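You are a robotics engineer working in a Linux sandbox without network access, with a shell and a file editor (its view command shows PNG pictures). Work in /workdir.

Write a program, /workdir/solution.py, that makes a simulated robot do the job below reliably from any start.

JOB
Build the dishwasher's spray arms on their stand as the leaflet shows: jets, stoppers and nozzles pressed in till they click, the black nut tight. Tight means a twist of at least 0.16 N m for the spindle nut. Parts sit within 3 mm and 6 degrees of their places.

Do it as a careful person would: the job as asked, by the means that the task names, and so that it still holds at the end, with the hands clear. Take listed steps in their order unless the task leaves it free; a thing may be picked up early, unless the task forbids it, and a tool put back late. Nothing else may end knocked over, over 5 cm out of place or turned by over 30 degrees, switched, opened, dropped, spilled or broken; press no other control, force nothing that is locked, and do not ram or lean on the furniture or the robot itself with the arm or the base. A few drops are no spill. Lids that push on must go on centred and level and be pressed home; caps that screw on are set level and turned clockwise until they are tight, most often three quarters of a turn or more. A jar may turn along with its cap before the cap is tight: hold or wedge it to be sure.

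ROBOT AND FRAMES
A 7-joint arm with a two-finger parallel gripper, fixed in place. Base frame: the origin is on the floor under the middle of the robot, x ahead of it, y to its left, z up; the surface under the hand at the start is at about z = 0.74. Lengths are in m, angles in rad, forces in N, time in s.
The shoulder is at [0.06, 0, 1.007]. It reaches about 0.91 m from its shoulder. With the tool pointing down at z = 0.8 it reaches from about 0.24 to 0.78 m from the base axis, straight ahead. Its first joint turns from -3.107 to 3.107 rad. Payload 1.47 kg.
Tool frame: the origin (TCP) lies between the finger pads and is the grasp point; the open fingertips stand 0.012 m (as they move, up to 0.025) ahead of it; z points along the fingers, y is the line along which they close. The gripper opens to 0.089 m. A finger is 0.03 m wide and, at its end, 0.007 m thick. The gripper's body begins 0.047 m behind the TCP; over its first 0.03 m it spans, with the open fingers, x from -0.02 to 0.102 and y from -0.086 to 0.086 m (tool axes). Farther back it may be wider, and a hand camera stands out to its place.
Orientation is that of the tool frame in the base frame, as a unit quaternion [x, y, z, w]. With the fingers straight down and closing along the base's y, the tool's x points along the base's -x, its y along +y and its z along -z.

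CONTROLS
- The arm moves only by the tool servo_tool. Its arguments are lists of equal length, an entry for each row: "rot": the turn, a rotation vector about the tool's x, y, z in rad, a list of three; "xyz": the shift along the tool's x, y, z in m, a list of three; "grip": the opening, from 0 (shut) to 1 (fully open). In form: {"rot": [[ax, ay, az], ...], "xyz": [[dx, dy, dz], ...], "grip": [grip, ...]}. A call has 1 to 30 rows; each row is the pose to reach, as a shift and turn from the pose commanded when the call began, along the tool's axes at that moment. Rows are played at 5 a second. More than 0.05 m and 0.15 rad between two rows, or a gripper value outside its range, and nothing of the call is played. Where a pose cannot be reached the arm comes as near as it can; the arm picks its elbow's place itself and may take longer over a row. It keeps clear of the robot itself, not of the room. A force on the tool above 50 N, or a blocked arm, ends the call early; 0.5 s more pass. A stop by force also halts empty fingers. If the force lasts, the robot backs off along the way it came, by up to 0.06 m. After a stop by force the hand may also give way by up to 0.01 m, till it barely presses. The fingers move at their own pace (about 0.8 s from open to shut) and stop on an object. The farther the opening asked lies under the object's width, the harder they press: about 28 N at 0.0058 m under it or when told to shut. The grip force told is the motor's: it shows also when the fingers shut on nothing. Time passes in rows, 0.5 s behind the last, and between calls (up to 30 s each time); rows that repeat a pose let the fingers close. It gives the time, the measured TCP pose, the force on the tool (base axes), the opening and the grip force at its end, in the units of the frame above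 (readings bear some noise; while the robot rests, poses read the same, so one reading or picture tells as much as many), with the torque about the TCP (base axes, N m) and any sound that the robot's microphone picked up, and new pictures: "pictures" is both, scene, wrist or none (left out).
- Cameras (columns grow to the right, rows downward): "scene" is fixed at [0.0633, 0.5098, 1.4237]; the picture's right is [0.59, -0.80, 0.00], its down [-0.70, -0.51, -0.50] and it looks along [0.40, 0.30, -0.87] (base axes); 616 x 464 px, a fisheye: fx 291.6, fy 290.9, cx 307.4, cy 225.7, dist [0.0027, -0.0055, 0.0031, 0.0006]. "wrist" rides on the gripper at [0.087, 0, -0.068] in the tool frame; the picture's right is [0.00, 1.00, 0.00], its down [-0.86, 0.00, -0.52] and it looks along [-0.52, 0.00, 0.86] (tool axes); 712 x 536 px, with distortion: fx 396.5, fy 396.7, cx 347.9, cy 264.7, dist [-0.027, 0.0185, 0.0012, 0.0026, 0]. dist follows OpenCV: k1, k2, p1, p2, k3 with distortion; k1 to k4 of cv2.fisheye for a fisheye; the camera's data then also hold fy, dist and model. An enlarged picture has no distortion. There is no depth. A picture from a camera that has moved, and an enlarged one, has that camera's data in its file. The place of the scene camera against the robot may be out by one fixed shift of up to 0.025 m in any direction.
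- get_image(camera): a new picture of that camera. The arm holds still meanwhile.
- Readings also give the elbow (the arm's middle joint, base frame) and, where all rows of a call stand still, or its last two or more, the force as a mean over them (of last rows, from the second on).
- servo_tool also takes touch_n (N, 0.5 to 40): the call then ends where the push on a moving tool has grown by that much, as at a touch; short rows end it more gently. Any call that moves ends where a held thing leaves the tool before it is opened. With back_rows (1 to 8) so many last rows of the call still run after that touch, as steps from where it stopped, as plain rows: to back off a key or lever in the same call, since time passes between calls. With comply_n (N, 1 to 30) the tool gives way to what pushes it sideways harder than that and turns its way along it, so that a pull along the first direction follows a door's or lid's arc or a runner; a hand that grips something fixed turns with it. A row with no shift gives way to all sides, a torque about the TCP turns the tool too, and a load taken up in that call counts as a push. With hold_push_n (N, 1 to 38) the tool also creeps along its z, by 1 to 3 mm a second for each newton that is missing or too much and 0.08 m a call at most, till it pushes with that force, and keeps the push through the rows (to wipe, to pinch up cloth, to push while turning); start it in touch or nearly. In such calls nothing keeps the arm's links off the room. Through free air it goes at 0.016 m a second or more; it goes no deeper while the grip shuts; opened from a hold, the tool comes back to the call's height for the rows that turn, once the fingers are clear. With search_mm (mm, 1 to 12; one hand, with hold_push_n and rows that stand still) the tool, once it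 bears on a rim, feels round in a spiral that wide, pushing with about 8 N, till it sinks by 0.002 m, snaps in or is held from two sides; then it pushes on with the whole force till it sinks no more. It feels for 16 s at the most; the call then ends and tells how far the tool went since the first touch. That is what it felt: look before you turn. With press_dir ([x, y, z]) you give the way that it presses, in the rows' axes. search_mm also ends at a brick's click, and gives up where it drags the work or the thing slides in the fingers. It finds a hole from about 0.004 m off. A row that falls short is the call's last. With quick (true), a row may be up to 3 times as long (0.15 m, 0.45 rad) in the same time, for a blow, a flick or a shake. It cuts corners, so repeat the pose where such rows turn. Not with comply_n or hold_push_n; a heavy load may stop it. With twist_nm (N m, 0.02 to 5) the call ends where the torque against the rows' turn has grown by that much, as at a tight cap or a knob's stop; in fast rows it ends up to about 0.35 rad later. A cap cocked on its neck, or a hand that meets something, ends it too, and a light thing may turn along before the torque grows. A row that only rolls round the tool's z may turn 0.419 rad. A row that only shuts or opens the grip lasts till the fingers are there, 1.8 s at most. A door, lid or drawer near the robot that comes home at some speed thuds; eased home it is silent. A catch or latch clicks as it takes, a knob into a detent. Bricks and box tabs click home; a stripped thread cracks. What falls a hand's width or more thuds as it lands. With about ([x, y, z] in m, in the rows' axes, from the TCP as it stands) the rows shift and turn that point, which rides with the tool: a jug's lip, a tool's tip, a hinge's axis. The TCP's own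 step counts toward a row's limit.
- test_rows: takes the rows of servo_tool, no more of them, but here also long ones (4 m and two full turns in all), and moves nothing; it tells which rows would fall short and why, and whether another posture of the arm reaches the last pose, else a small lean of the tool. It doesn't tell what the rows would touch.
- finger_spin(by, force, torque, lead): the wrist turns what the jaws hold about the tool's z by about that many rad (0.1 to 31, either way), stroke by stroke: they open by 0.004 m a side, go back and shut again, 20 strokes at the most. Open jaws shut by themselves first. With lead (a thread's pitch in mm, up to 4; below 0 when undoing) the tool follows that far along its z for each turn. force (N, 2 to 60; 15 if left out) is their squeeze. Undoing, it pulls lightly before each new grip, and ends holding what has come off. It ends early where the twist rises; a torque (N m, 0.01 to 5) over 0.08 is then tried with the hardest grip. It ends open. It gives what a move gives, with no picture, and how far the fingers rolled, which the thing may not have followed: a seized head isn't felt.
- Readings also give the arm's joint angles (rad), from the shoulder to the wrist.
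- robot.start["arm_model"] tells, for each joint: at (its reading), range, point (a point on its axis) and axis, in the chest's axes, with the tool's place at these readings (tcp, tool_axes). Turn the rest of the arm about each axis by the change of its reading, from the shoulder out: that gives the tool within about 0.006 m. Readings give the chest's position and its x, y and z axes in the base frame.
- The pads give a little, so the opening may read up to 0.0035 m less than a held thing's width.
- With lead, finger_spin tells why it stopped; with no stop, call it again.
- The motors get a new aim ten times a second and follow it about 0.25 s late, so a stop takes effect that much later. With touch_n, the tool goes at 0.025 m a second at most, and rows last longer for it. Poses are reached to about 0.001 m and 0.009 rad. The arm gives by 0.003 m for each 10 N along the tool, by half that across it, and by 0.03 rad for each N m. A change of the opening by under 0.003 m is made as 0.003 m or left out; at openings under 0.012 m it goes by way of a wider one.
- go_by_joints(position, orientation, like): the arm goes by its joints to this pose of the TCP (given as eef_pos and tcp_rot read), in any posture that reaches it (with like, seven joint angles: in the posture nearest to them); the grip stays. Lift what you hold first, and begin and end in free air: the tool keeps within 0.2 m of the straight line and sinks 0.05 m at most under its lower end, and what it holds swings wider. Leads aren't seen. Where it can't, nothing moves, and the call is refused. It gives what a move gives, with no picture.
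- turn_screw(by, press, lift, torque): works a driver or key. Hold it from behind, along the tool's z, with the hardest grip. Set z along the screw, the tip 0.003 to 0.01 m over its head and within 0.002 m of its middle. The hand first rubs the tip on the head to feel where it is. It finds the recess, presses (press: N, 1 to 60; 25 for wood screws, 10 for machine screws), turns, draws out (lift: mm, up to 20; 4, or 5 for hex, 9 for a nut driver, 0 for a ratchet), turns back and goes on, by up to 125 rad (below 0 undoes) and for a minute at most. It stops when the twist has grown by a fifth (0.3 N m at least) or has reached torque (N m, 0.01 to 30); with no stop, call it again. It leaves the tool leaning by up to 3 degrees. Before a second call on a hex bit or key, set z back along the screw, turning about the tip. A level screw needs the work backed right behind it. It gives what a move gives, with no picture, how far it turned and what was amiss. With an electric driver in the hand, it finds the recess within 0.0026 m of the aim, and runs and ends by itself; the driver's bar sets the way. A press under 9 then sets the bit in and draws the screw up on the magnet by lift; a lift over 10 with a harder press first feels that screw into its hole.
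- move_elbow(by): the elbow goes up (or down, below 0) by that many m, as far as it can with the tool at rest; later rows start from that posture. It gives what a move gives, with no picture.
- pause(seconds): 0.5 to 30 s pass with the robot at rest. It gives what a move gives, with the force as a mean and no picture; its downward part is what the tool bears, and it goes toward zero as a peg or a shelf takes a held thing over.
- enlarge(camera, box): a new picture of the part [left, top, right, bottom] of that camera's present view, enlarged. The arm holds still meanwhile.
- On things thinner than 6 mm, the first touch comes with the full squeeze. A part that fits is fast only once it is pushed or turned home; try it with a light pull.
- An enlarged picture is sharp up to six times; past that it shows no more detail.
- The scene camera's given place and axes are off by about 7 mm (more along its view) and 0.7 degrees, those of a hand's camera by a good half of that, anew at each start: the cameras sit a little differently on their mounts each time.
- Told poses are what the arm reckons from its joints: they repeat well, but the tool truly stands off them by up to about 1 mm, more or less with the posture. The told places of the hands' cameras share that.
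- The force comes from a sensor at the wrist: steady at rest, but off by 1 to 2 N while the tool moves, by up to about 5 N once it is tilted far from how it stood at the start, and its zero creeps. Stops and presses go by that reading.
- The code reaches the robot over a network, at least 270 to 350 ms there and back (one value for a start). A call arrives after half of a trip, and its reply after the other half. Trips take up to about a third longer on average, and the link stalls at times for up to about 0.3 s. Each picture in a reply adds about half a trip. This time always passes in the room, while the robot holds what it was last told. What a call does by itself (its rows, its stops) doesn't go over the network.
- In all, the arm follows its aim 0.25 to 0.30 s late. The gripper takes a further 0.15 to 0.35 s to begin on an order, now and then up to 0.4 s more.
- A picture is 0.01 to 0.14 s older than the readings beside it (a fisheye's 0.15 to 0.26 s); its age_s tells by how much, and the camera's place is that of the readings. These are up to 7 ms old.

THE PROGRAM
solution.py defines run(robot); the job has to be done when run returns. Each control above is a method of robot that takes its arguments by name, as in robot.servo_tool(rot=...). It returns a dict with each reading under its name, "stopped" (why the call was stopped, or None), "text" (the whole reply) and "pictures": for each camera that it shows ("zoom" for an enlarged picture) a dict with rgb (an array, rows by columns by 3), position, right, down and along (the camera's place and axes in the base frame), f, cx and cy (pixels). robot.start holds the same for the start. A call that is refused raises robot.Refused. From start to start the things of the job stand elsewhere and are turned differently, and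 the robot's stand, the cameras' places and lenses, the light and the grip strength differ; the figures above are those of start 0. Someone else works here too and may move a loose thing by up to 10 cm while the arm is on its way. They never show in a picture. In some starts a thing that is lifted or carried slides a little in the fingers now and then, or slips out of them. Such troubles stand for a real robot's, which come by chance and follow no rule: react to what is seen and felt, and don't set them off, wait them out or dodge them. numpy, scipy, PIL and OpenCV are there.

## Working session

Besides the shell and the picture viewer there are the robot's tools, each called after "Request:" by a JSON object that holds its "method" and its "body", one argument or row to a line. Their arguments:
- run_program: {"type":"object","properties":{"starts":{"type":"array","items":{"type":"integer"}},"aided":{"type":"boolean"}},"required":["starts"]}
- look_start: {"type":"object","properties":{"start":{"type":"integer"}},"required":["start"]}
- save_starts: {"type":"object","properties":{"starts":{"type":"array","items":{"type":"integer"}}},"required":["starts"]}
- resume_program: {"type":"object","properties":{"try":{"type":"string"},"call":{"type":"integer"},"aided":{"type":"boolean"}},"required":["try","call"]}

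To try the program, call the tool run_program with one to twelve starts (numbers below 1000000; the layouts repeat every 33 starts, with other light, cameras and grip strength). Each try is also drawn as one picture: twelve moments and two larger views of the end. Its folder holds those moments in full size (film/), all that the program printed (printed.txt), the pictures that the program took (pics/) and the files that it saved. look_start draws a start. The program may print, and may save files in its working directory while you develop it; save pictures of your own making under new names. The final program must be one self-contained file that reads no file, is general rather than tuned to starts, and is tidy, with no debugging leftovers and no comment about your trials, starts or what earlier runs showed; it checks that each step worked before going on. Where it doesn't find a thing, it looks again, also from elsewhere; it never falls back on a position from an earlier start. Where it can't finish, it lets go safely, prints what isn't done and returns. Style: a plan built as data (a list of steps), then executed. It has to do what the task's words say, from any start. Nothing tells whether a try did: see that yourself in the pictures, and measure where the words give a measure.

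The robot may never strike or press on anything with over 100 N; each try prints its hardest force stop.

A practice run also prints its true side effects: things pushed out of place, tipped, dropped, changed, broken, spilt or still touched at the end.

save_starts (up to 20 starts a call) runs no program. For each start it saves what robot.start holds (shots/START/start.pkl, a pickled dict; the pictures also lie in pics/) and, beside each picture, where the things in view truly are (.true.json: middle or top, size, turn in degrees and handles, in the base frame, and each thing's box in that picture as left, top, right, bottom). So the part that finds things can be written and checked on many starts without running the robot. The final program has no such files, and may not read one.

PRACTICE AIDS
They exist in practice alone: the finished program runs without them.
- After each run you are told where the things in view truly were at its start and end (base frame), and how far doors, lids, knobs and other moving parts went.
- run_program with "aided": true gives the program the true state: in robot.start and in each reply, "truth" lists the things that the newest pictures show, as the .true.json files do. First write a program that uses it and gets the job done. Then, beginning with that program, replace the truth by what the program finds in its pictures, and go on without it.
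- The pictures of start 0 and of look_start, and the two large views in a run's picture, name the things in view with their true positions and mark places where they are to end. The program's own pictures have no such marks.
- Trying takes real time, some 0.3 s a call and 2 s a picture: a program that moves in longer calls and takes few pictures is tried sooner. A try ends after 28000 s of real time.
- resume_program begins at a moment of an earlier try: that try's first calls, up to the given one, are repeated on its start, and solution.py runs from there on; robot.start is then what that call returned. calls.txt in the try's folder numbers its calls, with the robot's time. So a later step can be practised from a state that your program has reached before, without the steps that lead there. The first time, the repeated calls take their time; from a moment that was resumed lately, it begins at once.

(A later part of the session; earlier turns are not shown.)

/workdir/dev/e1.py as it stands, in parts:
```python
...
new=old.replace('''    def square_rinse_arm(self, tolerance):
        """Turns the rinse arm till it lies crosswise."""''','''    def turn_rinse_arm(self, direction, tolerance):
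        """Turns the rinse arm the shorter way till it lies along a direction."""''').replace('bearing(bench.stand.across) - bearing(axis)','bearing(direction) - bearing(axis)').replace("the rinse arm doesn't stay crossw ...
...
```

View /tmp/m.png

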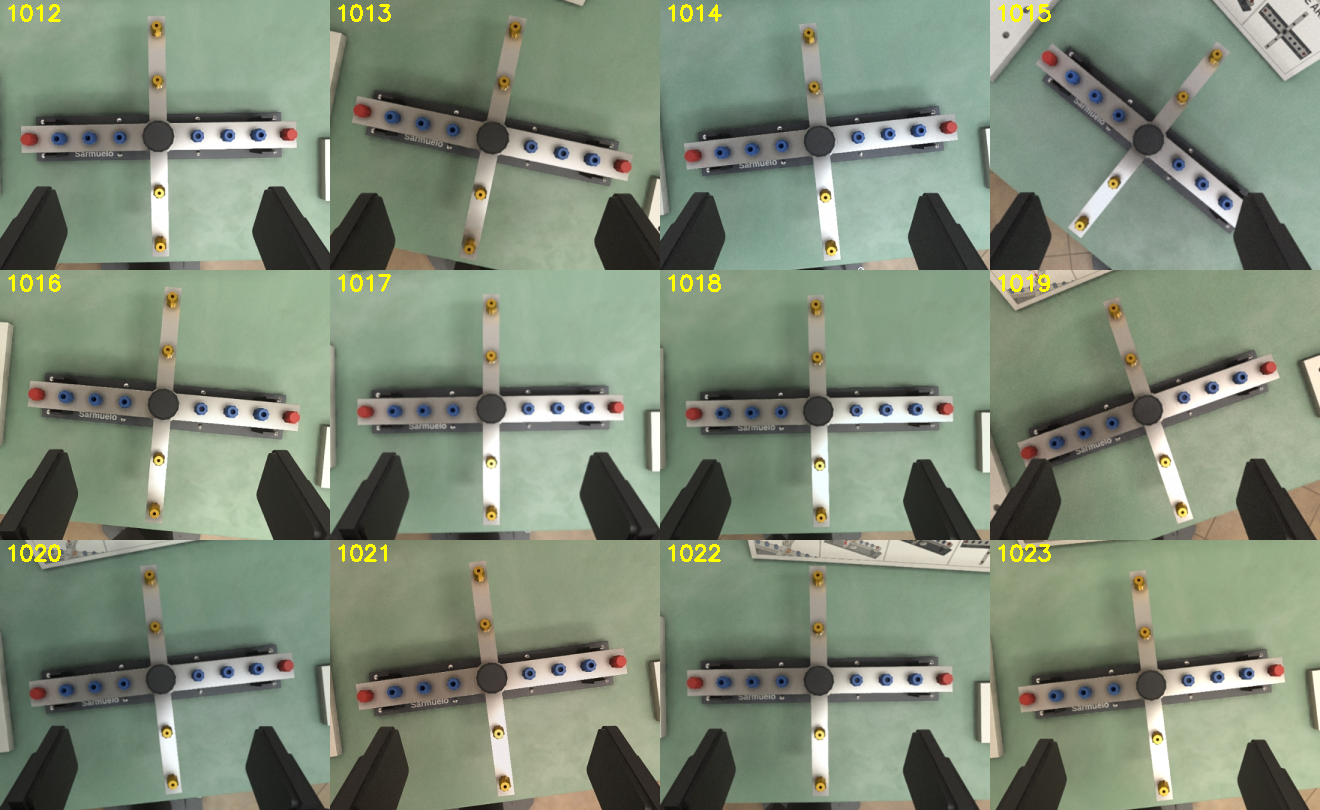

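Request:
{"method": "run_program", "body": {
  "starts": [1024,1025,1026,1027,1028,1029,1030,1031,1032,1033,1034,1035]
}}

```text
start 1024: the program ran to its end; ended at 1755 s after 895 calls; force stops 0; side effects: none; picture: runs/078_start1024/film.png
truly, at the start (base frame, m): bearing ring middle [0.459, -0.397, 0.744], turned 88.0 degrees; wash arm middle [0.702, 0.05, 0.749], turned -86.0 degrees; spacer middle [0.642, -0.271, 0.753], turned 99.0 degrees; rinse arm middle [0.478, 0.034, 0.748], turned -88.0 degrees; bearing ring middle [0.527, -0.16, 0.744], turned 145.0 degrees; wash jet middle [0.53, 0.043, 0.748], turned 160.0 degrees; wash jet middle [0.618, 0.068, 0.756], turned -38.0 degrees; wash jet middle [0.532, 0.216, 0.748], turned 49.0 degrees; wash jet middle [0.837, 0.24, 0.748], turned -29.0 degrees; wash jet middle [0.558, 0.406, 0.748], turned 13.0 degrees; wash jet middle [0.813, 0.311, 0.748], turned -32.0 degrees; flush stopper middle [0.646, 0.395, 0.748], turned 162.0 degrees; flush stopper middle [0.443, 0.375, 0.748], turned 3.0 degrees; rinse nozzle middle [0.622, -0.004, 0.755], turned -47.0 degrees; rinse nozzle middle [0.538, -0.227, 0.747], turned -158.0 degrees; rinse nozzle middle [0.668, -0.386, 0.747], turned -38.0 degrees
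truly, at the end (base frame, m): bearing ring middle [0.589, 0.0, 0.843], turned 133.0 degrees; wash arm middle [0.59, 0.0, 0.788], turned 90.0 degrees; spacer middle [0.59, 0.0, 0.81], turned 124.0 degrees; rinse arm middle [0.59, 0.0, 0.831], turned -180.0 degrees; wash jet middle [0.589, -0.09, 0.801], turned -164.0 degrees; wash jet middle [0.59, 0.05, 0.801], turned 144.0 degrees; wash jet middle [0.589, -0.05, 0.801], turned -157.0 degrees; wash jet middle [0.59, 0.13, 0.801], turned 157.0 degrees; wash jet middle [0.59, 0.09, 0.801], turned 151.0 degrees; wash jet middle [0.589, -0.13, 0.801], turned 168.0 degrees; flush stopper middle [0.589, -0.17, 0.801], turned -159.0 degrees; flush stopper middle [0.59, 0.17, 0.801], turned 180.0 degrees; rinse nozzle middle [0.527, 0.0, 0.842], turned 47.0 degrees; rinse nozzle middle [0.467, 0.0, 0.842], turned 99.0 degrees; rinse nozzle middle [0.711, 0.0, 0.842], turned 110.0 degrees; rinse nozzle middle [0.651, 0.0, 0.842], turned 82.0 degrees
The spray arms are built.

start 1025: the program ran to its end; ended at 2016 s after 1029 calls; force stops 0; side effects: none; picture: runs/078_start1025/film.png
truly, at the start (base frame, m): bearing ring middle [0.657, 0.22, 0.744], turned -59.0 degrees; wash arm middle [0.394, 0.445, 0.749], turned -46.0 degrees; spacer middle [0.401, 0.224, 0.753], turned -81.0 degrees; rinse arm middle [0.227, 0.303, 0.748], turned -44.0 degrees; bearing ring middle [0.716, 0.319, 0.744], turned -98.0 degrees; wash jet middle [0.269, 0.651, 0.748], turned -65.0 degrees; wash jet middle [0.242, 0.619, 0.748], turned 151.0 degrees; wash jet middle [0.349, 0.449, 0.748], turned -151.0 degrees; flush stopper middle [0.243, 0.406, 0.756], turned 146.0 degrees; rinse nozzle middle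 [0.381, 0.305, 0.755], turned -130.0 degrees; rinse nozzle middle [0.581, 0.201, 0.747], turned -31.0 degrees; rinse nozzle middle [0.198, 0.263, 0.747], turned -63.0 degrees; rinse nozzle middle [0.329, 0.165, 0.747], turned -67.0 degrees; spindle nut middle [0.571, 0.012, 0.75], turned 62.0 degrees; nozzle board middle [0.484, 0.131, 0.747], turned -45.0 degrees; leaflet middle [0.553, 0.544, 0.873], turned -45.0 degrees
truly, at the end (base frame, m): wash arm middle [0.311, 0.382, 0.788], turned 135.0 degrees; spacer middle [0.311, 0.382, 0.81], turned -76.0 degrees; rinse arm middle [0.311, 0.382, 0.831], turned -134.0 degrees; bearing ring middle [0.311, 0.382, 0.843], turned 13.0 degrees; wash jet middle [0.219, 0.474, 0.801], turned -153.0 degrees; wash jet middle [0.374, 0.318, 0.801], turned -107.0 degrees; wash jet middle [0.275, 0.417, 0.801], turned -157.0 degrees; wash jet middle [0.247, 0.446, 0.801], turned -83.0 degrees; wash jet middle [0.402, 0.289, 0.801], turned -69.0 degrees; wash jet middle [0.346, 0.346, 0.801], turned -168.0 degrees; flush stopper middle [0.43, 0.261, 0.801], turned -90.0 degrees; flush stopper middle [0.191, 0.502, 0.801], turned -119.0 degrees; rinse nozzle middle [0.267, 0.338, 0.843], turned -13.0 degrees; rinse nozzle middle [0.354, 0.426, 0.842], turned -46.0 degrees; rinse nozzle middle [0.225, 0.295, 0.842], turned -15.0 degrees; rinse nozzle middle [0.396, 0.469, 0.842], turned -36.0 degrees
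press a jet into the wash arm at -0.050 m: the part slipped out of the fingers
press a jet into the wash arm at -0.050 m: the jet isn't where it was
press a nozzle into the rinse arm at -0.062 m: the part slipped out of the fingers
press a nozzle into the rinse arm at -0.122 m: the part slipped out of the fingers
press a nozzle into the rinse arm at +0.122 m: the part slipped out of the fingers
The spray arms are built.

start 1026: the program ran to its end; ended at 1547 s after 747 calls; force stops 0; side effects: none; picture: runs/078_start1026/film.png
truly, at the start (base frame, m): bearing ring middle [0.622, 0.317, 0.744], turned -79.0 degrees; wash arm middle [0.326, 0.52, 0.749], turned -52.0 degrees; spacer middle [0.609, 0.432, 0.753], turned 161.0 degrees; rinse arm middle [0.199, 0.336, 0.748], turned -43.0 degrees; bearing ring middle [0.584, 0.217, 0.744], turned 9.0 degrees; wash jet middle [0.134, 0.468, 0.749], turned -164.0 degrees; wash jet middle [-0.004, 0.517, 0.749], turned 13.0 degrees; wash jet middle [-0.007, 0.487, 0.749], turned -85.0 degrees; wash jet middle [0.338, 0.626, 0.748], turned 86.0 degrees; wash jet middle [0.256, 0.696, 0.748], turned -143.0 degrees; wash jet middle [0.245, 0.495, 0.756], turned -106.0 degrees; flush stopper middle [0.039, 0.559, 0.748], turned 67.0 degrees; rinse nozzle middle [0.433, 0.071, 0.747], turned -148.0 degrees; rinse nozzle middle [0.153, 0.291, 0.747], turned -142.0 degrees; rinse nozzle middle [0.032, 0.454, 0.747], turned 80.0 degrees; rinse nozzle middle [0.48, 0.138, 0.747], turned 150.0 degrees
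truly, at the end (base frame, m): wash arm middle [0.24, 0.452, 0.788], turned -45.0 degrees; spacer middle [0.24, 0.453, 0.81], turned -128.0 degrees; rinse arm middle [0.24, 0.452, 0.831], turned -134.0 degrees; bearing ring middle [0.24, 0.452, 0.843], turned 53.0 degrees; wash jet middle [0.205, 0.488, 0.801], turned -96.0 degrees; wash jet middle [0.303, 0.389, 0.801], turned 35.0 degrees; wash jet middle [0.148, 0.545, 0.801], turned -43.0 degrees; wash jet middle [0.177, 0.516, 0.801], turned -135.0 degrees; wash jet middle [0.332, 0.36, 0.801], turned -26.0 degrees; wash jet middle [0.275, 0.417, 0.801], turned 137.0 degrees; flush stopper middle [0.36, 0.332, 0.801], turned -1.0 degrees; flush stopper middle [0.12, 0.573, 0.801], turned -135.0 degrees; rinse nozzle middle [0.325, 0.54, 0.842], turned -42.0 degrees; rinse nozzle middle [0.197, 0.408, 0.843], turned -44.0 degrees; rinse nozzle middle [0.283, 0.497, 0.842], turned -45.0 degrees; rinse nozzle middle [0.155, 0.365, 0.842], turned -45.0 degrees
put the rinse arm on the spindle: things have been moved
The spray arms are built.

start 1027: the program ran to its end; ended at 1613 s after 803 calls; force stops 0; side effects: none; picture: runs/078_start1027/film.png
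truly, at the start (base frame, m): bearing ring middle [0.441, -0.02, 0.744], turned 90.0 degrees; wash arm middle [0.553, 0.325, 0.749], turned -55.0 degrees; spacer middle [0.803, 0.016, 0.753], turned 150.0 degrees; rinse arm middle [0.328, 0.15, 0.748], turned 134.0 degrees; bearing ring middle [0.803, 0.233, 0.744], turned -20.0 degrees; wash jet middle [0.185, 0.338, 0.748], turned 91.0 degrees; wash jet middle [0.234, 0.363, 0.749], turned 173.0 degrees; wash jet middle [0.127, 0.607, 0.748], turned 139.0 degrees; wash jet middle [0.311, 0.261, 0.748], turned -23.0 degrees; wash jet middle [0.029, 0.447, 0.748], turned -9.0 degrees; wash jet middle [0.381, 0.482, 0.748], turned 108.0 degrees; flush stopper middle [0.271, 0.681, 0.748], turned -122.0 degrees; flush stopper middle [0.344, 0.459, 0.748], turned 104.0 degrees; rinse nozzle middle [0.738, 0.108, 0.747], turned 100.0 degrees; rinse nozzle middle [0.57, -0.092, 0.747], turned 6.0 degrees; rinse nozzle middle [0.677, 0.116, 0.747], turned -7.0 degrees
truly, at the end (base frame, m): wash arm middle [0.417, 0.275, 0.788], turned 135.0 degrees; spacer middle [0.417, 0.276, 0.81], turned -174.0 degrees; rinse arm middle [0.417, 0.275, 0.831], turned 45.0 degrees; bearing ring middle [0.417, 0.275, 0.843], turned -3.0 degrees; wash jet middle [0.481, 0.212, 0.801], turned -111.0 degrees; wash jet middle [0.452, 0.24, 0.801], turned -63.0 degrees; wash jet middle [0.509, 0.184, 0.801], turned -114.0 degrees; wash jet middle [0.382, 0.311, 0.801], turned 54.0 degrees; wash jet middle [0.325, 0.367, 0.801], turned 178.0 degrees; wash jet middle [0.353, 0.339, 0.801], turned 168.0 degrees; flush stopper middle [0.537, 0.156, 0.801], turned -98.0 degrees; flush stopper middle [0.296, 0.395, 0.801], turned 153.0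 degrees; rinse nozzle middle [0.461, 0.319, 0.842], turned 136.0 degrees; rinse nozzle middle [0.33, 0.19, 0.842], turned 134.0 degrees; rinse nozzle middle [0.373, 0.232, 0.843], turned 135.0 degrees; rinse nozzle middle [0.504, 0.361, 0.842], turned 134.0 degrees
press a jet into the wash arm at -0.050 m: the jet isn't where it was
The spray arms are built.

start 1028: the program ran to its end; ended at 1527 s after 764 calls; force stops 0; side effects: none; picture: runs/078_start1028/film.png
truly, at the start (base frame, m): bearing ring middle [0.446, 0.12, 0.744], turned 123.0 degrees; wash arm middle [0.483, 0.377, 0.749], turned -65.0 degrees; spacer middle [0.74, 0.238, 0.753], turned -176.0 degrees; rinse arm middle [0.295, 0.182, 0.748], turned -50.0 degrees; bearing ring middle [0.653, 0.219, 0.744], turned -69.0 degrees; wash jet middle [0.263, 0.647, 0.748], turned 83.0 degrees; wash jet middle [0.265, 0.459, 0.756], turned 65.0 degrees; wash jet middle [0.145, 0.646, 0.749], turned -155.0 degrees; wash jet middle [0.296, 0.314, 0.748], turned 38.0 degrees; wash jet middle [0.086, 0.578, 0.748], turned 154.0 degrees; wash jet middle [0.162, 0.361, 0.748], turned 136.0 degrees; flush stopper middle [0.34, 0.57, 0.748], turned 117.0 degrees; flush stopper middle [0.316, 0.376, 0.756], turned -175.0 degrees; rinse nozzle middle [0.407, 0.154, 0.747], turned -73.0 degrees; rinse nozzle middle [0.417, 0.205, 0.747], turned -5.0 degrees; rinse nozzle middle [0.365, 0.214, 0.747], turned -100.0 degrees
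truly, at the end (base frame, m): wash arm middle [0.381, 0.311, 0.788], turned 135.0 degrees; spacer middle [0.382, 0.311, 0.81], turned -151.0 degrees; rinse arm middle [0.381, 0.311, 0.831], turned -135.0 degrees; bearing ring middle [0.381, 0.311, 0.843], turned -45.0 degrees; wash jet middle [0.445, 0.247, 0.801], turned -93.0 degrees; wash jet middle [0.318, 0.374, 0.801], turned 147.0 degrees; wash jet middle [0.473, 0.219, 0.801], turned -128.0 degrees; wash jet middle [0.346, 0.346, 0.801], turned 179.0 degrees; wash jet middle [0.29, 0.403, 0.801], turned -171.0 degrees; wash jet middle [0.417, 0.276, 0.801], turned -83.0 degrees; flush stopper middle [0.502, 0.191, 0.801], turned -104.0 degrees; flush stopper middle [0.261, 0.431, 0.801], turned 178.0 degrees; rinse nozzle middle [0.426, 0.354, 0.842], turned 146.0 degrees; rinse nozzle middle [0.295, 0.225, 0.843], turned 58.0 degrees; rinse nozzle middle [0.337, 0.268, 0.843], turned 149.0 degrees; rinse nozzle middle [0.468, 0.396, 0.842], turned -36.0 degrees
The spray arms are built.

start 1029: the program ran to its end; ended at 1551 s after 782 calls; force stops 0; side effects: none; picture: runs/078_start1029/film.png
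truly, at the start (base frame, m): bearing ring middle [0.587, -0.102, 0.744], turned 122.0 degrees; wash arm middle [0.485, 0.331, 0.749], turned -46.0 degrees; spacer middle [0.732, 0.174, 0.753], turned 142.0 degrees; rinse arm middle [0.323, 0.147, 0.748], turned -48.0 degrees; bearing ring middle [0.814, 0.023, 0.744], turned -150.0 degrees; wash jet middle [0.295, 0.276, 0.748], turned 161.0 degrees; wash jet middle [0.385, 0.326, 0.756], turned 45.0 degrees; wash jet middle [0.054, 0.455, 0.748], turned 17.0 degrees; wash jet middle [0.214, 0.34, 0.748], turned 9.0 degrees; wash jet middle [0.537, 0.404, 0.748], turned 102.0 degrees; flush stopper middle [0.439, 0.491, 0.748], turned -54.0 degrees; flush stopper middle [0.179, 0.369, 0.748], turned 13.0 degrees; rinse nozzle middle [0.784, 0.187, 0.747], turned 11.0 degrees; rinse nozzle middle [0.477, 0.12, 0.747], turned -174.0 degrees; rinse nozzle middle [0.628, 0.274, 0.747], turned 130.0 degrees; rinse nozzle middle [0.655, 0.108, 0.747], turned 13.0 degrees
truly, at the end (base frame, m): wash arm middle [0.417, 0.276, 0.788], turned 135.0 degrees; spacer middle [0.417, 0.276, 0.81], turned 164.0 degrees; rinse arm middle [0.417, 0.275, 0.831], turned -135.0 degrees; bearing ring middle [0.417, 0.275, 0.843], turned -114.0 degrees; wash jet middle [0.509, 0.184, 0.801], turned -72.0 degrees; wash jet middle [0.381, 0.311, 0.801], turned -96.0 degrees; wash jet middle [0.481, 0.212, 0.801], turned -45.0 degrees; wash jet middle [0.325, 0.367, 0.801], turned 179.0 degrees; wash jet middle [0.353, 0.339, 0.801], turned 173.0 degrees; wash jet middle [0.452, 0.24, 0.801], turned -95.0 degrees; flush stopper middle [0.297, 0.396, 0.801], turned -175.0 degrees; flush stopper middle [0.537, 0.155, 0.801], turned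 -119.0 degrees; rinse nozzle middle [0.503, 0.361, 0.842], turned 123.0 degrees; rinse nozzle middle [0.373, 0.232, 0.843], turned 135.0 degrees; rinse nozzle middle [0.461, 0.319, 0.842], turned 134.0 degrees; rinse nozzle middle [0.33, 0.189, 0.843], turned 132.0 degrees
The spray arms are built.

start 1030: the program ran to its end; ended at 1544 s after 789 calls; force stops 0; side effects: none; picture: runs/078_start1030/film.png
truly, at the start (base frame, m): bearing ring middle [0.477, 0.04, 0.744], turned 48.0 degrees; wash arm middle [0.456, 0.342, 0.749], turned 140.0 degrees; spacer middle [0.516, 0.1, 0.753], turned 38.0 degrees; rinse arm middle [0.331, 0.183, 0.748], turned -42.0 degrees; bearing ring middle [0.355, 0.248, 0.744], turned 81.0 degrees; wash jet middle [0.412, 0.562, 0.748], turned 124.0 degrees; wash jet middle [0.184, 0.301, 0.748], turned -92.0 degrees; wash jet middle [0.295, 0.325, 0.748], turned -163.0 degrees; wash jet middle [0.118, 0.401, 0.748], turned 98.0 degrees; wash jet middle [0.231, 0.338, 0.748], turned -18.0 degrees; flush stopper middle [0.159, 0.355, 0.748], turned 118.0 degrees; flush stopper middle [0.215, 0.381, 0.748], turned -152.0 degrees; rinse nozzle middle [0.428, 0.203, 0.747], turned -116.0 degrees; rinse nozzle middle [0.65, 0.165, 0.747], turned 141.0 degrees; rinse nozzle middle [0.689, -0.088, 0.747], turned 47.0 degrees; rinse nozzle middle [0.778, 0.155, 0.747], turned 174.0 degrees
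truly, at the end (base frame, m): bearing ring middle [0.417, 0.275, 0.843], turned 79.0 degrees; wash arm middle [0.417, 0.275, 0.788], turned -45.0 degrees; spacer middle [0.417, 0.276, 0.81], turned 45.0 degrees; rinse arm middle [0.417, 0.276, 0.831], turned -135.0 degrees; wash jet middle [0.509, 0.184, 0.801], turned -87.0 degrees; wash jet middle [0.452, 0.24, 0.801], turned -108.0 degrees; wash jet middle [0.325, 0.367, 0.801], turned -153.0 degrees; wash jet middle [0.353, 0.339, 0.801], turned 174.0 degrees; wash jet middle [0.381, 0.311, 0.801], turned 94.0 degrees; wash jet middle [0.481, 0.212, 0.801], turned -98.0 degrees; flush stopper middle [0.538, 0.156, 0.801], turned -118.0 degrees; flush stopper middle [0.296, 0.395, 0.801], turned -175.0 degrees; rinse nozzle middle [0.373, 0.232, 0.843], turned 60.0 degrees; rinse nozzle middle [0.461, 0.319, 0.842], turned 139.0 degrees; rinse nozzle middle [0.504, 0.361, 0.842], turned 135.0 degrees; rinse nozzle middle [0.33, 0.19, 0.842], turned 142.0 degrees
find the stand and the parts: the stand's spindle isn't to be seen
The spray arms are built.

start 1031: the program ran to its end; ended at 1707 s after 899 calls; force stops 0; side effects: none; picture: runs/078_start1031/film.png
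truly, at the start (base frame, m): bearing ring middle [0.741, 0.29, 0.744], turned 1.0 degrees; wash arm middle [0.529, 0.552, 0.749], turned -43.0 degrees; spacer middle [0.832, 0.203, 0.753], turned 97.0 degrees; rinse arm middle [0.338, 0.331, 0.748], turned -44.0 degrees; bearing ring middle [0.587, 0.02, 0.744], turned -91.0 degrees; wash jet middle [0.297, 0.787, 0.748], turned -95.0 degrees; wash jet middle [0.093, 0.543, 0.748], turned 162.0 degrees; wash jet middle [0.263, 0.737, 0.748], turned 133.0 degrees; wash jet middle [0.106, 0.636, 0.748], turned 17.0 degrees; wash jet middle [0.454, 0.526, 0.748], turned 22.0 degrees; wash jet middle [0.45, 0.428, 0.756], turned -115.0 degrees; flush stopper middle [0.137, 0.501, 0.748], turned 145.0 degrees; flush stopper middle [0.372, 0.618, 0.748], turned -120.0 degrees; rinse nozzle middle [0.516, 0.187, 0.747], turned -92.0 degrees; rinse nozzle middle [0.54, 0.099, 0.747], turned -127.0 degrees; rinse nozzle middle [0.541, 0.405, 0.747], turned 120.0 degrees
truly, at the end (base frame, m): bearing ring middle [0.452, 0.381, 0.843], turned 23.0 degrees; wash arm middle [0.452, 0.382, 0.788], turned -45.0 degrees; spacer middle [0.453, 0.382, 0.81], turned 126.0 degrees; rinse arm middle [0.452, 0.382, 0.831], turned -135.0 degrees; wash jet middle [0.544, 0.289, 0.801], turned -156.0 degrees; wash jet middle [0.389, 0.445, 0.801], turned -146.0 degrees; wash jet middle [0.36, 0.474, 0.801], turned -116.0 degrees; wash jet middle [0.516, 0.318, 0.801], turned -124.0 degrees; wash jet middle [0.488, 0.346, 0.801], turned -118.0 degrees; wash jet middle [0.417, 0.417, 0.801], turned 154.0 degrees; flush stopper middle [0.332, 0.502, 0.801], turned -143.0 degrees; flush stopper middle [0.572, 0.261, 0.801], turned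 -116.0 degrees; rinse nozzle middle [0.409, 0.338, 0.842], turned -43.0 degrees; rinse nozzle middle [0.496, 0.425, 0.843], turned 134.0 degrees; rinse nozzle middle [0.366, 0.295, 0.842], turned 105.0 degrees; rinse nozzle middle [0.539, 0.468, 0.843], turned 171.0 degrees
put the bearing ring on the spindle: the fingers missed the bearing ring
The spray arms are built.

start 1032: the program ran to its end; ended at 1943 s after 995 calls; force stops 0; side effects: none; picture: runs/078_start1032/film.png
truly, at the start (base frame, m): bearing ring middle [0.784, 0.03, 0.744], turned 107.0 degrees; wash arm middle [0.525, 0.375, 0.749], turned 135.0 degrees; spacer middle [0.843, 0.149, 0.753], turned -140.0 degrees; rinse arm middle [0.342, 0.215, 0.748], turned 124.0 degrees; bearing ring middle [0.486, 0.099, 0.744], turned -101.0 degrees; wash jet middle [0.416, 0.409, 0.748], turned -116.0 degrees; flush stopper middle [0.354, 0.319, 0.756], turned 180.0 degrees; rinse nozzle middle [0.476, 0.239, 0.755], turned 136.0 degrees; rinse nozzle middle [0.653, 0.122, 0.747], turned -147.0 degrees; rinse nozzle middle [0.605, 0.13, 0.747], turned 110.0 degrees; rinse nozzle middle [0.629, 0.191, 0.747], turned 39.0 degrees; spindle nut middle [0.486, -0.003, 0.75], turned -121.0 degrees; nozzle board middle [0.59, 0.025, 0.747], turned -45.0 degrees
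truly, at the end (base frame, m): wash arm middle [0.417, 0.276, 0.788], turned -45.0 degrees; rinse arm middle [0.417, 0.276, 0.831], turned 46.0 degrees; wash jet middle [0.509, 0.184, 0.801], turned -101.0 degrees; wash jet middle [0.353, 0.339, 0.801], turned 163.0 degrees; wash jet middle [0.48, 0.212, 0.801], turned -90.0 degrees; wash jet middle [0.452, 0.24, 0.801], turned -94.0 degrees; wash jet middle [0.382, 0.311, 0.801], turned 90.0 degrees; wash jet middle [0.325, 0.368, 0.801], turned -177.0 degrees; flush stopper middle [0.297, 0.396, 0.801], turned -175.0 degrees; flush stopper middle [0.537, 0.155, 0.801], turned 2.0 degrees; rinse nozzle middle [0.332, 0.188, 0.843], turned -101.0 degrees; rinse nozzle middle [0.46, 0.32, 0.843], turned 136.0 degrees; rinse nozzle middle [0.374, 0.231, 0.843], turned 130.0 degrees; rinse nozzle middle [0.502, 0.363, 0.842], turned 96.0 degrees; spindle nut middle [0.417, 0.276, 0.859], turned -74.0 degrees; nozzle board middle [0.59, 0.025, 0.747], turned -45.0 degrees
press a stopper into the wash arm at +0.170 m: the part slipped out of the fingers
put the bearing ring on the spindle: the part slipped out of the fingers
press a nozzle into the rinse arm at -0.062 m: the fingers missed the nozzle
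press a nozzle into the rinse arm at +0.122 m: the part slipped out of the fingers
press a nozzle into the rinse arm at +0.122 m: the part slipped out of the fingers
The spray arms are built.

start 1033: the program ran to its end; ended at 1792 s after 894 calls; force stops 0; side effects: none; picture: runs/078_start1033/film.png
truly, at the start (base frame, m): bearing ring middle [0.703, -0.153, 0.744], turned -133.0 degrees; wash arm middle [0.554, 0.313, 0.749], turned -46.0 degrees; spacer middle [0.766, 0.007, 0.753], turned -151.0 degrees; rinse arm middle [0.415, 0.126, 0.748], turned -50.0 degrees; bearing ring middle [0.835, 0.008, 0.744], turned -45.0 degrees; wash jet middle [0.302, 0.446, 0.758], turned 62.0 degrees; wash jet middle [0.5, 0.194, 0.756], turned 172.0 degrees; wash jet middle [0.44, 0.519, 0.748], turned -109.0 degrees; wash jet middle [0.418, 0.567, 0.748], turned -121.0 degrees; wash jet middle [0.258, 0.589, 0.748], turned 66.0 degrees; wash jet middle [0.412, 0.305, 0.756], turned -57.0 degrees; flush stopper middle [0.138, 0.352, 0.748], turned -23.0 degrees; flush stopper middle [0.386, 0.204, 0.749], turned 23.0 degrees; rinse nozzle middle [0.769, 0.095, 0.747], turned 58.0 degrees; rinse nozzle middle [0.842, 0.124, 0.747], turned 160.0 degrees; rinse nozzle middle [0.846, 0.233, 0.747], turned 85.0 degrees
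truly, at the end (base frame, m): wash arm middle [0.452, 0.24, 0.788], turned 135.0 degrees; spacer middle [0.453, 0.24, 0.81], turned -118.0 degrees; rinse arm middle [0.452, 0.24, 0.831], turned -136.0 degrees; bearing ring middle [0.452, 0.24, 0.843], turned -16.0 degrees; wash jet middle [0.516, 0.177, 0.801], turned -104.0 degrees; wash jet middle [0.488, 0.205, 0.801], turned -136.0 degrees; wash jet middle [0.36, 0.332, 0.801], turned 103.0 degrees; wash jet middle [0.388, 0.304, 0.801], turned 91.0 degrees; wash jet middle [0.544, 0.148, 0.801], turned -92.0 degrees; wash jet middle [0.417, 0.275, 0.801], turned 56.0 degrees; flush stopper middle [0.332, 0.36, 0.801], turned 179.0 degrees; flush stopper middle [0.573, 0.12, 0.801], turned 67.0 degrees; rinse nozzle middle [0.497, 0.283, 0.842], turned 146.0 degrees; rinse nozzle middle [0.539, 0.325, 0.842], turned 123.0 degrees; rinse nozzle middle [0.365, 0.155, 0.843], turned 142.0 degrees; rinse nozzle middle [0.408, 0.197, 0.842], turned 133.0 degrees
The spray arms are built.

start 1034: the program ran to its end; ended at 1850 s after 930 calls; force stops 0; side effects: none; picture: runs/078_start1034/film.png
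truly, at the start (base frame, m): bearing ring middle [0.599, 0.021, 0.744], turned -152.0 degrees; wash arm middle [0.565, 0.475, 0.749], turned 117.0 degrees; spacer middle [0.8, 0.244, 0.753], turned 34.0 degrees; rinse arm middle [0.398, 0.281, 0.748], turned -50.0 degrees; bearing ring middle [0.818, 0.173, 0.744], turned -50.0 degrees; wash jet middle [0.265, 0.399, 0.749], turned 34.0 degrees; wash jet middle [0.147, 0.503, 0.748], turned -62.0 degrees; wash jet middle [0.283, 0.437, 0.748], turned 137.0 degrees; wash jet middle [0.145, 0.558, 0.748], turned 156.0 degrees; wash jet middle [0.195, 0.624, 0.748], turned 35.0 degrees; wash jet middle [0.412, 0.666, 0.748], turned 129.0 degrees; flush stopper middle [0.225, 0.44, 0.748], turned -170.0 degrees; flush stopper middle [0.489, 0.268, 0.748], turned -47.0 degrees; rinse nozzle middle [0.468, 0.126, 0.747], turned -94.0 degrees; rinse nozzle middle [0.721, 0.276, 0.747], turned 72.0 degrees; rinse nozzle middle [0.862, 0.213, 0.747], turned 94.0 degrees
truly, at the end (base frame, m): wash arm middle [0.488, 0.346, 0.788], turned -45.0 degrees; spacer middle [0.488, 0.347, 0.81], turned 55.0 degrees; rinse arm middle [0.487, 0.346, 0.831], turned -135.0 degrees; bearing ring middle [0.487, 0.346, 0.843], turned -24.0 degrees; wash jet middle [0.523, 0.311, 0.801], turned -162.0 degrees; wash jet middle [0.424, 0.41, 0.801], turned -170.0 degrees; wash jet middle [0.452, 0.382, 0.801], turned -112.0 degrees; wash jet middle [0.58, 0.254, 0.801], turned -4.0 degrees; wash jet middle [0.551, 0.283, 0.801], turned -134.0 degrees; wash jet middle [0.396, 0.438, 0.801], turned -109.0 degrees; flush stopper middle [0.608, 0.226, 0.801], turned -120.0 degrees; flush stopper middle [0.367, 0.466, 0.801], turned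 -171.0 degrees; rinse nozzle middle [0.531, 0.39, 0.842], turned 135.0 degrees; rinse nozzle middle [0.402, 0.259, 0.842], turned 147.0 degrees; rinse nozzle middle [0.573, 0.433, 0.842], turned 156.0 degrees; rinse nozzle middle [0.444, 0.302, 0.842], turned -50.0 degrees
press a jet into the wash arm at +0.090 m: the fingers missed the jet
press a jet into the wash arm at -0.130 m: the part slipped out of the fingers
press a jet into the wash arm at -0.130 m: the jet can't be gripped for fitting
The spray arms are built.

start 1035: the program ran to its end; ended at 1601 s after 823 calls; force stops 0; side effects: none; picture: runs/078_start1035/film.png
truly, at the start (base frame, m): bearing ring middle [0.805, -0.071, 0.744], turned -30.0 degrees; wash arm middle [0.569, 0.286, 0.749], turned -44.0 degrees; spacer middle [0.819, 0.167, 0.753], turned 55.0 degrees; rinse arm middle [0.379, 0.14, 0.748], turned -51.0 degrees; bearing ring middle [0.652, 0.295, 0.744], turned -36.0 degrees; wash jet middle [0.224, 0.262, 0.748], turned 149.0 degrees; wash jet middle [0.355, 0.076, 0.749], turned -16.0 degrees; wash jet middle [0.453, 0.119, 0.749], turned 81.0 degrees; wash jet middle [0.421, 0.32, 0.756], turned 178.0 degrees; wash jet middle [0.245, 0.184, 0.748], turned -147.0 degrees; wash jet middle [0.606, 0.369, 0.748], turned -87.0 degrees; flush stopper middle [0.29, 0.308, 0.748], turned -5.0 degrees; flush stopper middle [0.49, 0.457, 0.748], turned 106.0 degrees; rinse nozzle middle [0.791, 0.084, 0.747], turned -172.0 degrees; rinse nozzle middle [0.575, 0.181, 0.747], turned -47.0 degrees; rinse nozzle middle [0.556, -0.051, 0.747], turned 55.0 degrees
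truly, at the end (base frame, m): bearing ring middle [0.487, 0.205, 0.843], turned 2.0 degrees; wash arm middle [0.488, 0.205, 0.788], turned 135.0 degrees; spacer middle [0.488, 0.205, 0.81], turned 71.0 degrees; rinse arm middle [0.488, 0.205, 0.831], turned -134.0 degrees; wash jet middle [0.551, 0.141, 0.801], turned -125.0 degrees; wash jet middle [0.523, 0.17, 0.801], turned -100.0 degrees; wash jet middle [0.452, 0.24, 0.801], turned -107.0 degrees; wash jet middle [0.395, 0.297, 0.801], turned 124.0 degrees; wash jet middle [0.424, 0.268, 0.801], turned 96.0 degrees; wash jet middle [0.58, 0.113, 0.801], turned -119.0 degrees; flush stopper middle [0.367, 0.325, 0.801], turned 96.0 degrees; flush stopper middle [0.608, 0.085, 0.801], turned -134.0 degrees; rinse nozzle middle [0.573, 0.292, 0.842], turned 171.0 degrees; rinse nozzle middle [0.444, 0.16, 0.842], turned 165.0 degrees; rinse nozzle middle [0.531, 0.249, 0.843], turned 135.0 degrees; rinse nozzle middle [0.403, 0.117, 0.842], turned -85.0 degrees
The spray arms are built.
```

```bash
cd /workdir; cmp solution.py dev/final_b.py && echo same; wc -l solution.py; python3 -m py_compile solution.py && echo ok; grep -nE "open\(|pickle|truth|imwrite|\.save\(" solution.py | head; ls runs | grep '^078' ; ls runs/078_start1024 2>/dev/null; ls runs/078_start1024/pics | tail -5
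```

```text
same
2383 solution.py
ok
078_start1024
078_start1025
078_start1026
078_start1027
078_start1028
078_start1029
078_start1030
078_start1031
078_start1032
078_start1033
078_start1034
078_start1035
calls.txt
film
film.png
pics
printed.txt
solution.py
939_zoom.png
941_zoom.json
941_zoom.png
962_wrist.json
962_wrist.png
```

```bash
cd /workdir; ls runs/078_start1024/film; for k in $(seq 1024 1035); do cmp solution.py runs/078_start$k/solution.py && echo -n "$k same; "; tail -n 2 runs/078_start$k/printed.txt | tr '\n' '|'; echo; done
python3 - <<'E'
import glob,re,os
from PIL import Image, ImageDraw
ims=[]
for k in range(1024,1036):
    fs=glob.glob(f'runs/078_start{k}/pics/*_wrist.png')
    fs.sort(key=lambda f:int(os.path.basename(f).split('_')[0]))
    im=Image.open(fs[-1]).convert('RGB').resize((534,402))
    ImageDraw.Draw(im).text((5,5),str(k),fill=(255,0,0))
    ims.append(im)
S=Image.new('RGB',(534*4,402*3))
for i,im in enumerate(ims): S.paste(im,(534*(i%4),402*(i//4)))
S.save('dev/ends_078.png')
E
```

```text
00_0s.png
01_51s.png
02_98s.png
03_162s.png
04_251s.png
05_391s.png
06_599s.png
07_740s.png
08_910s.png
09_1125s.png
10_1439s.png
11_1755s.png
1024 same; The spray arms are built.|
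1025 same; press a nozzle into the rinse arm at +0.122 m: the part slipped out of the fingers|The spray arms are built.|
1026 same; put the rinse arm on the spindle: things have been moved|The spray arms are built.|
1027 same; press a jet into the wash arm at -0.050 m: the jet isn't where it was|The spray arms are built.|
1028 same; The spray arms are built.|
1029 same; The spray arms are built.|
1030 same; find the stand and the parts: the stand's spindle isn't to be seen|The spray arms are built.|
1031 same; put the bearing ring on the spindle: the fingers missed the bearing ring|The spray arms are built.|
1032 same; press a nozzle into the rinse arm at +0.122 m: the part slipped out of the fingers|The spray arms are built.|
1033 same; The spray arms are built.|
1034 same; press a jet into the wash arm at -0.130 m: the jet can't be gripped for fitting|The spray arms are built.|
1035 same; The spray arms are built.|
```

View /workdir/dev/ends_078.png

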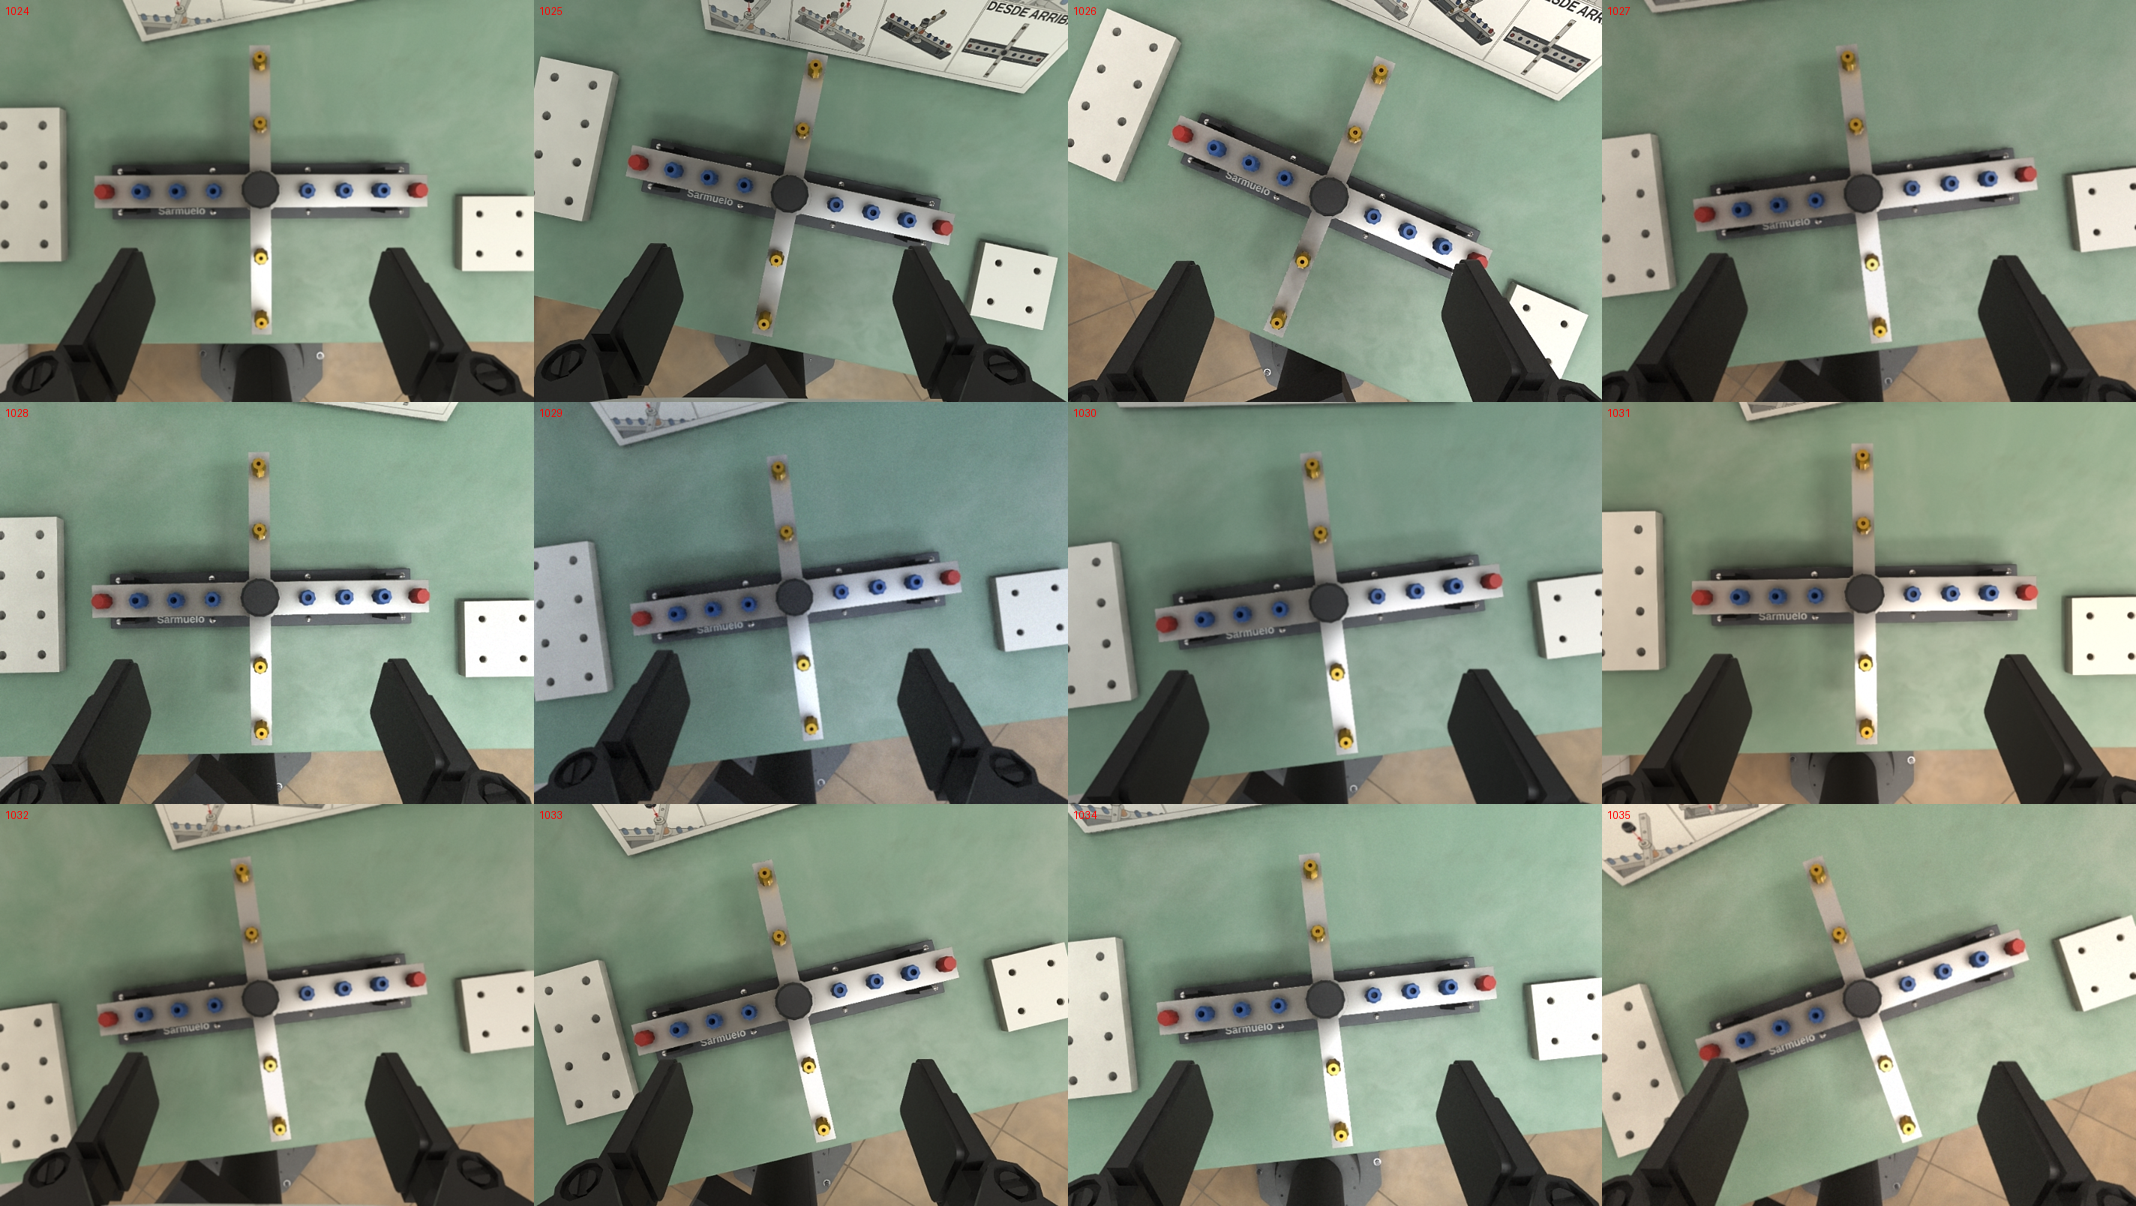

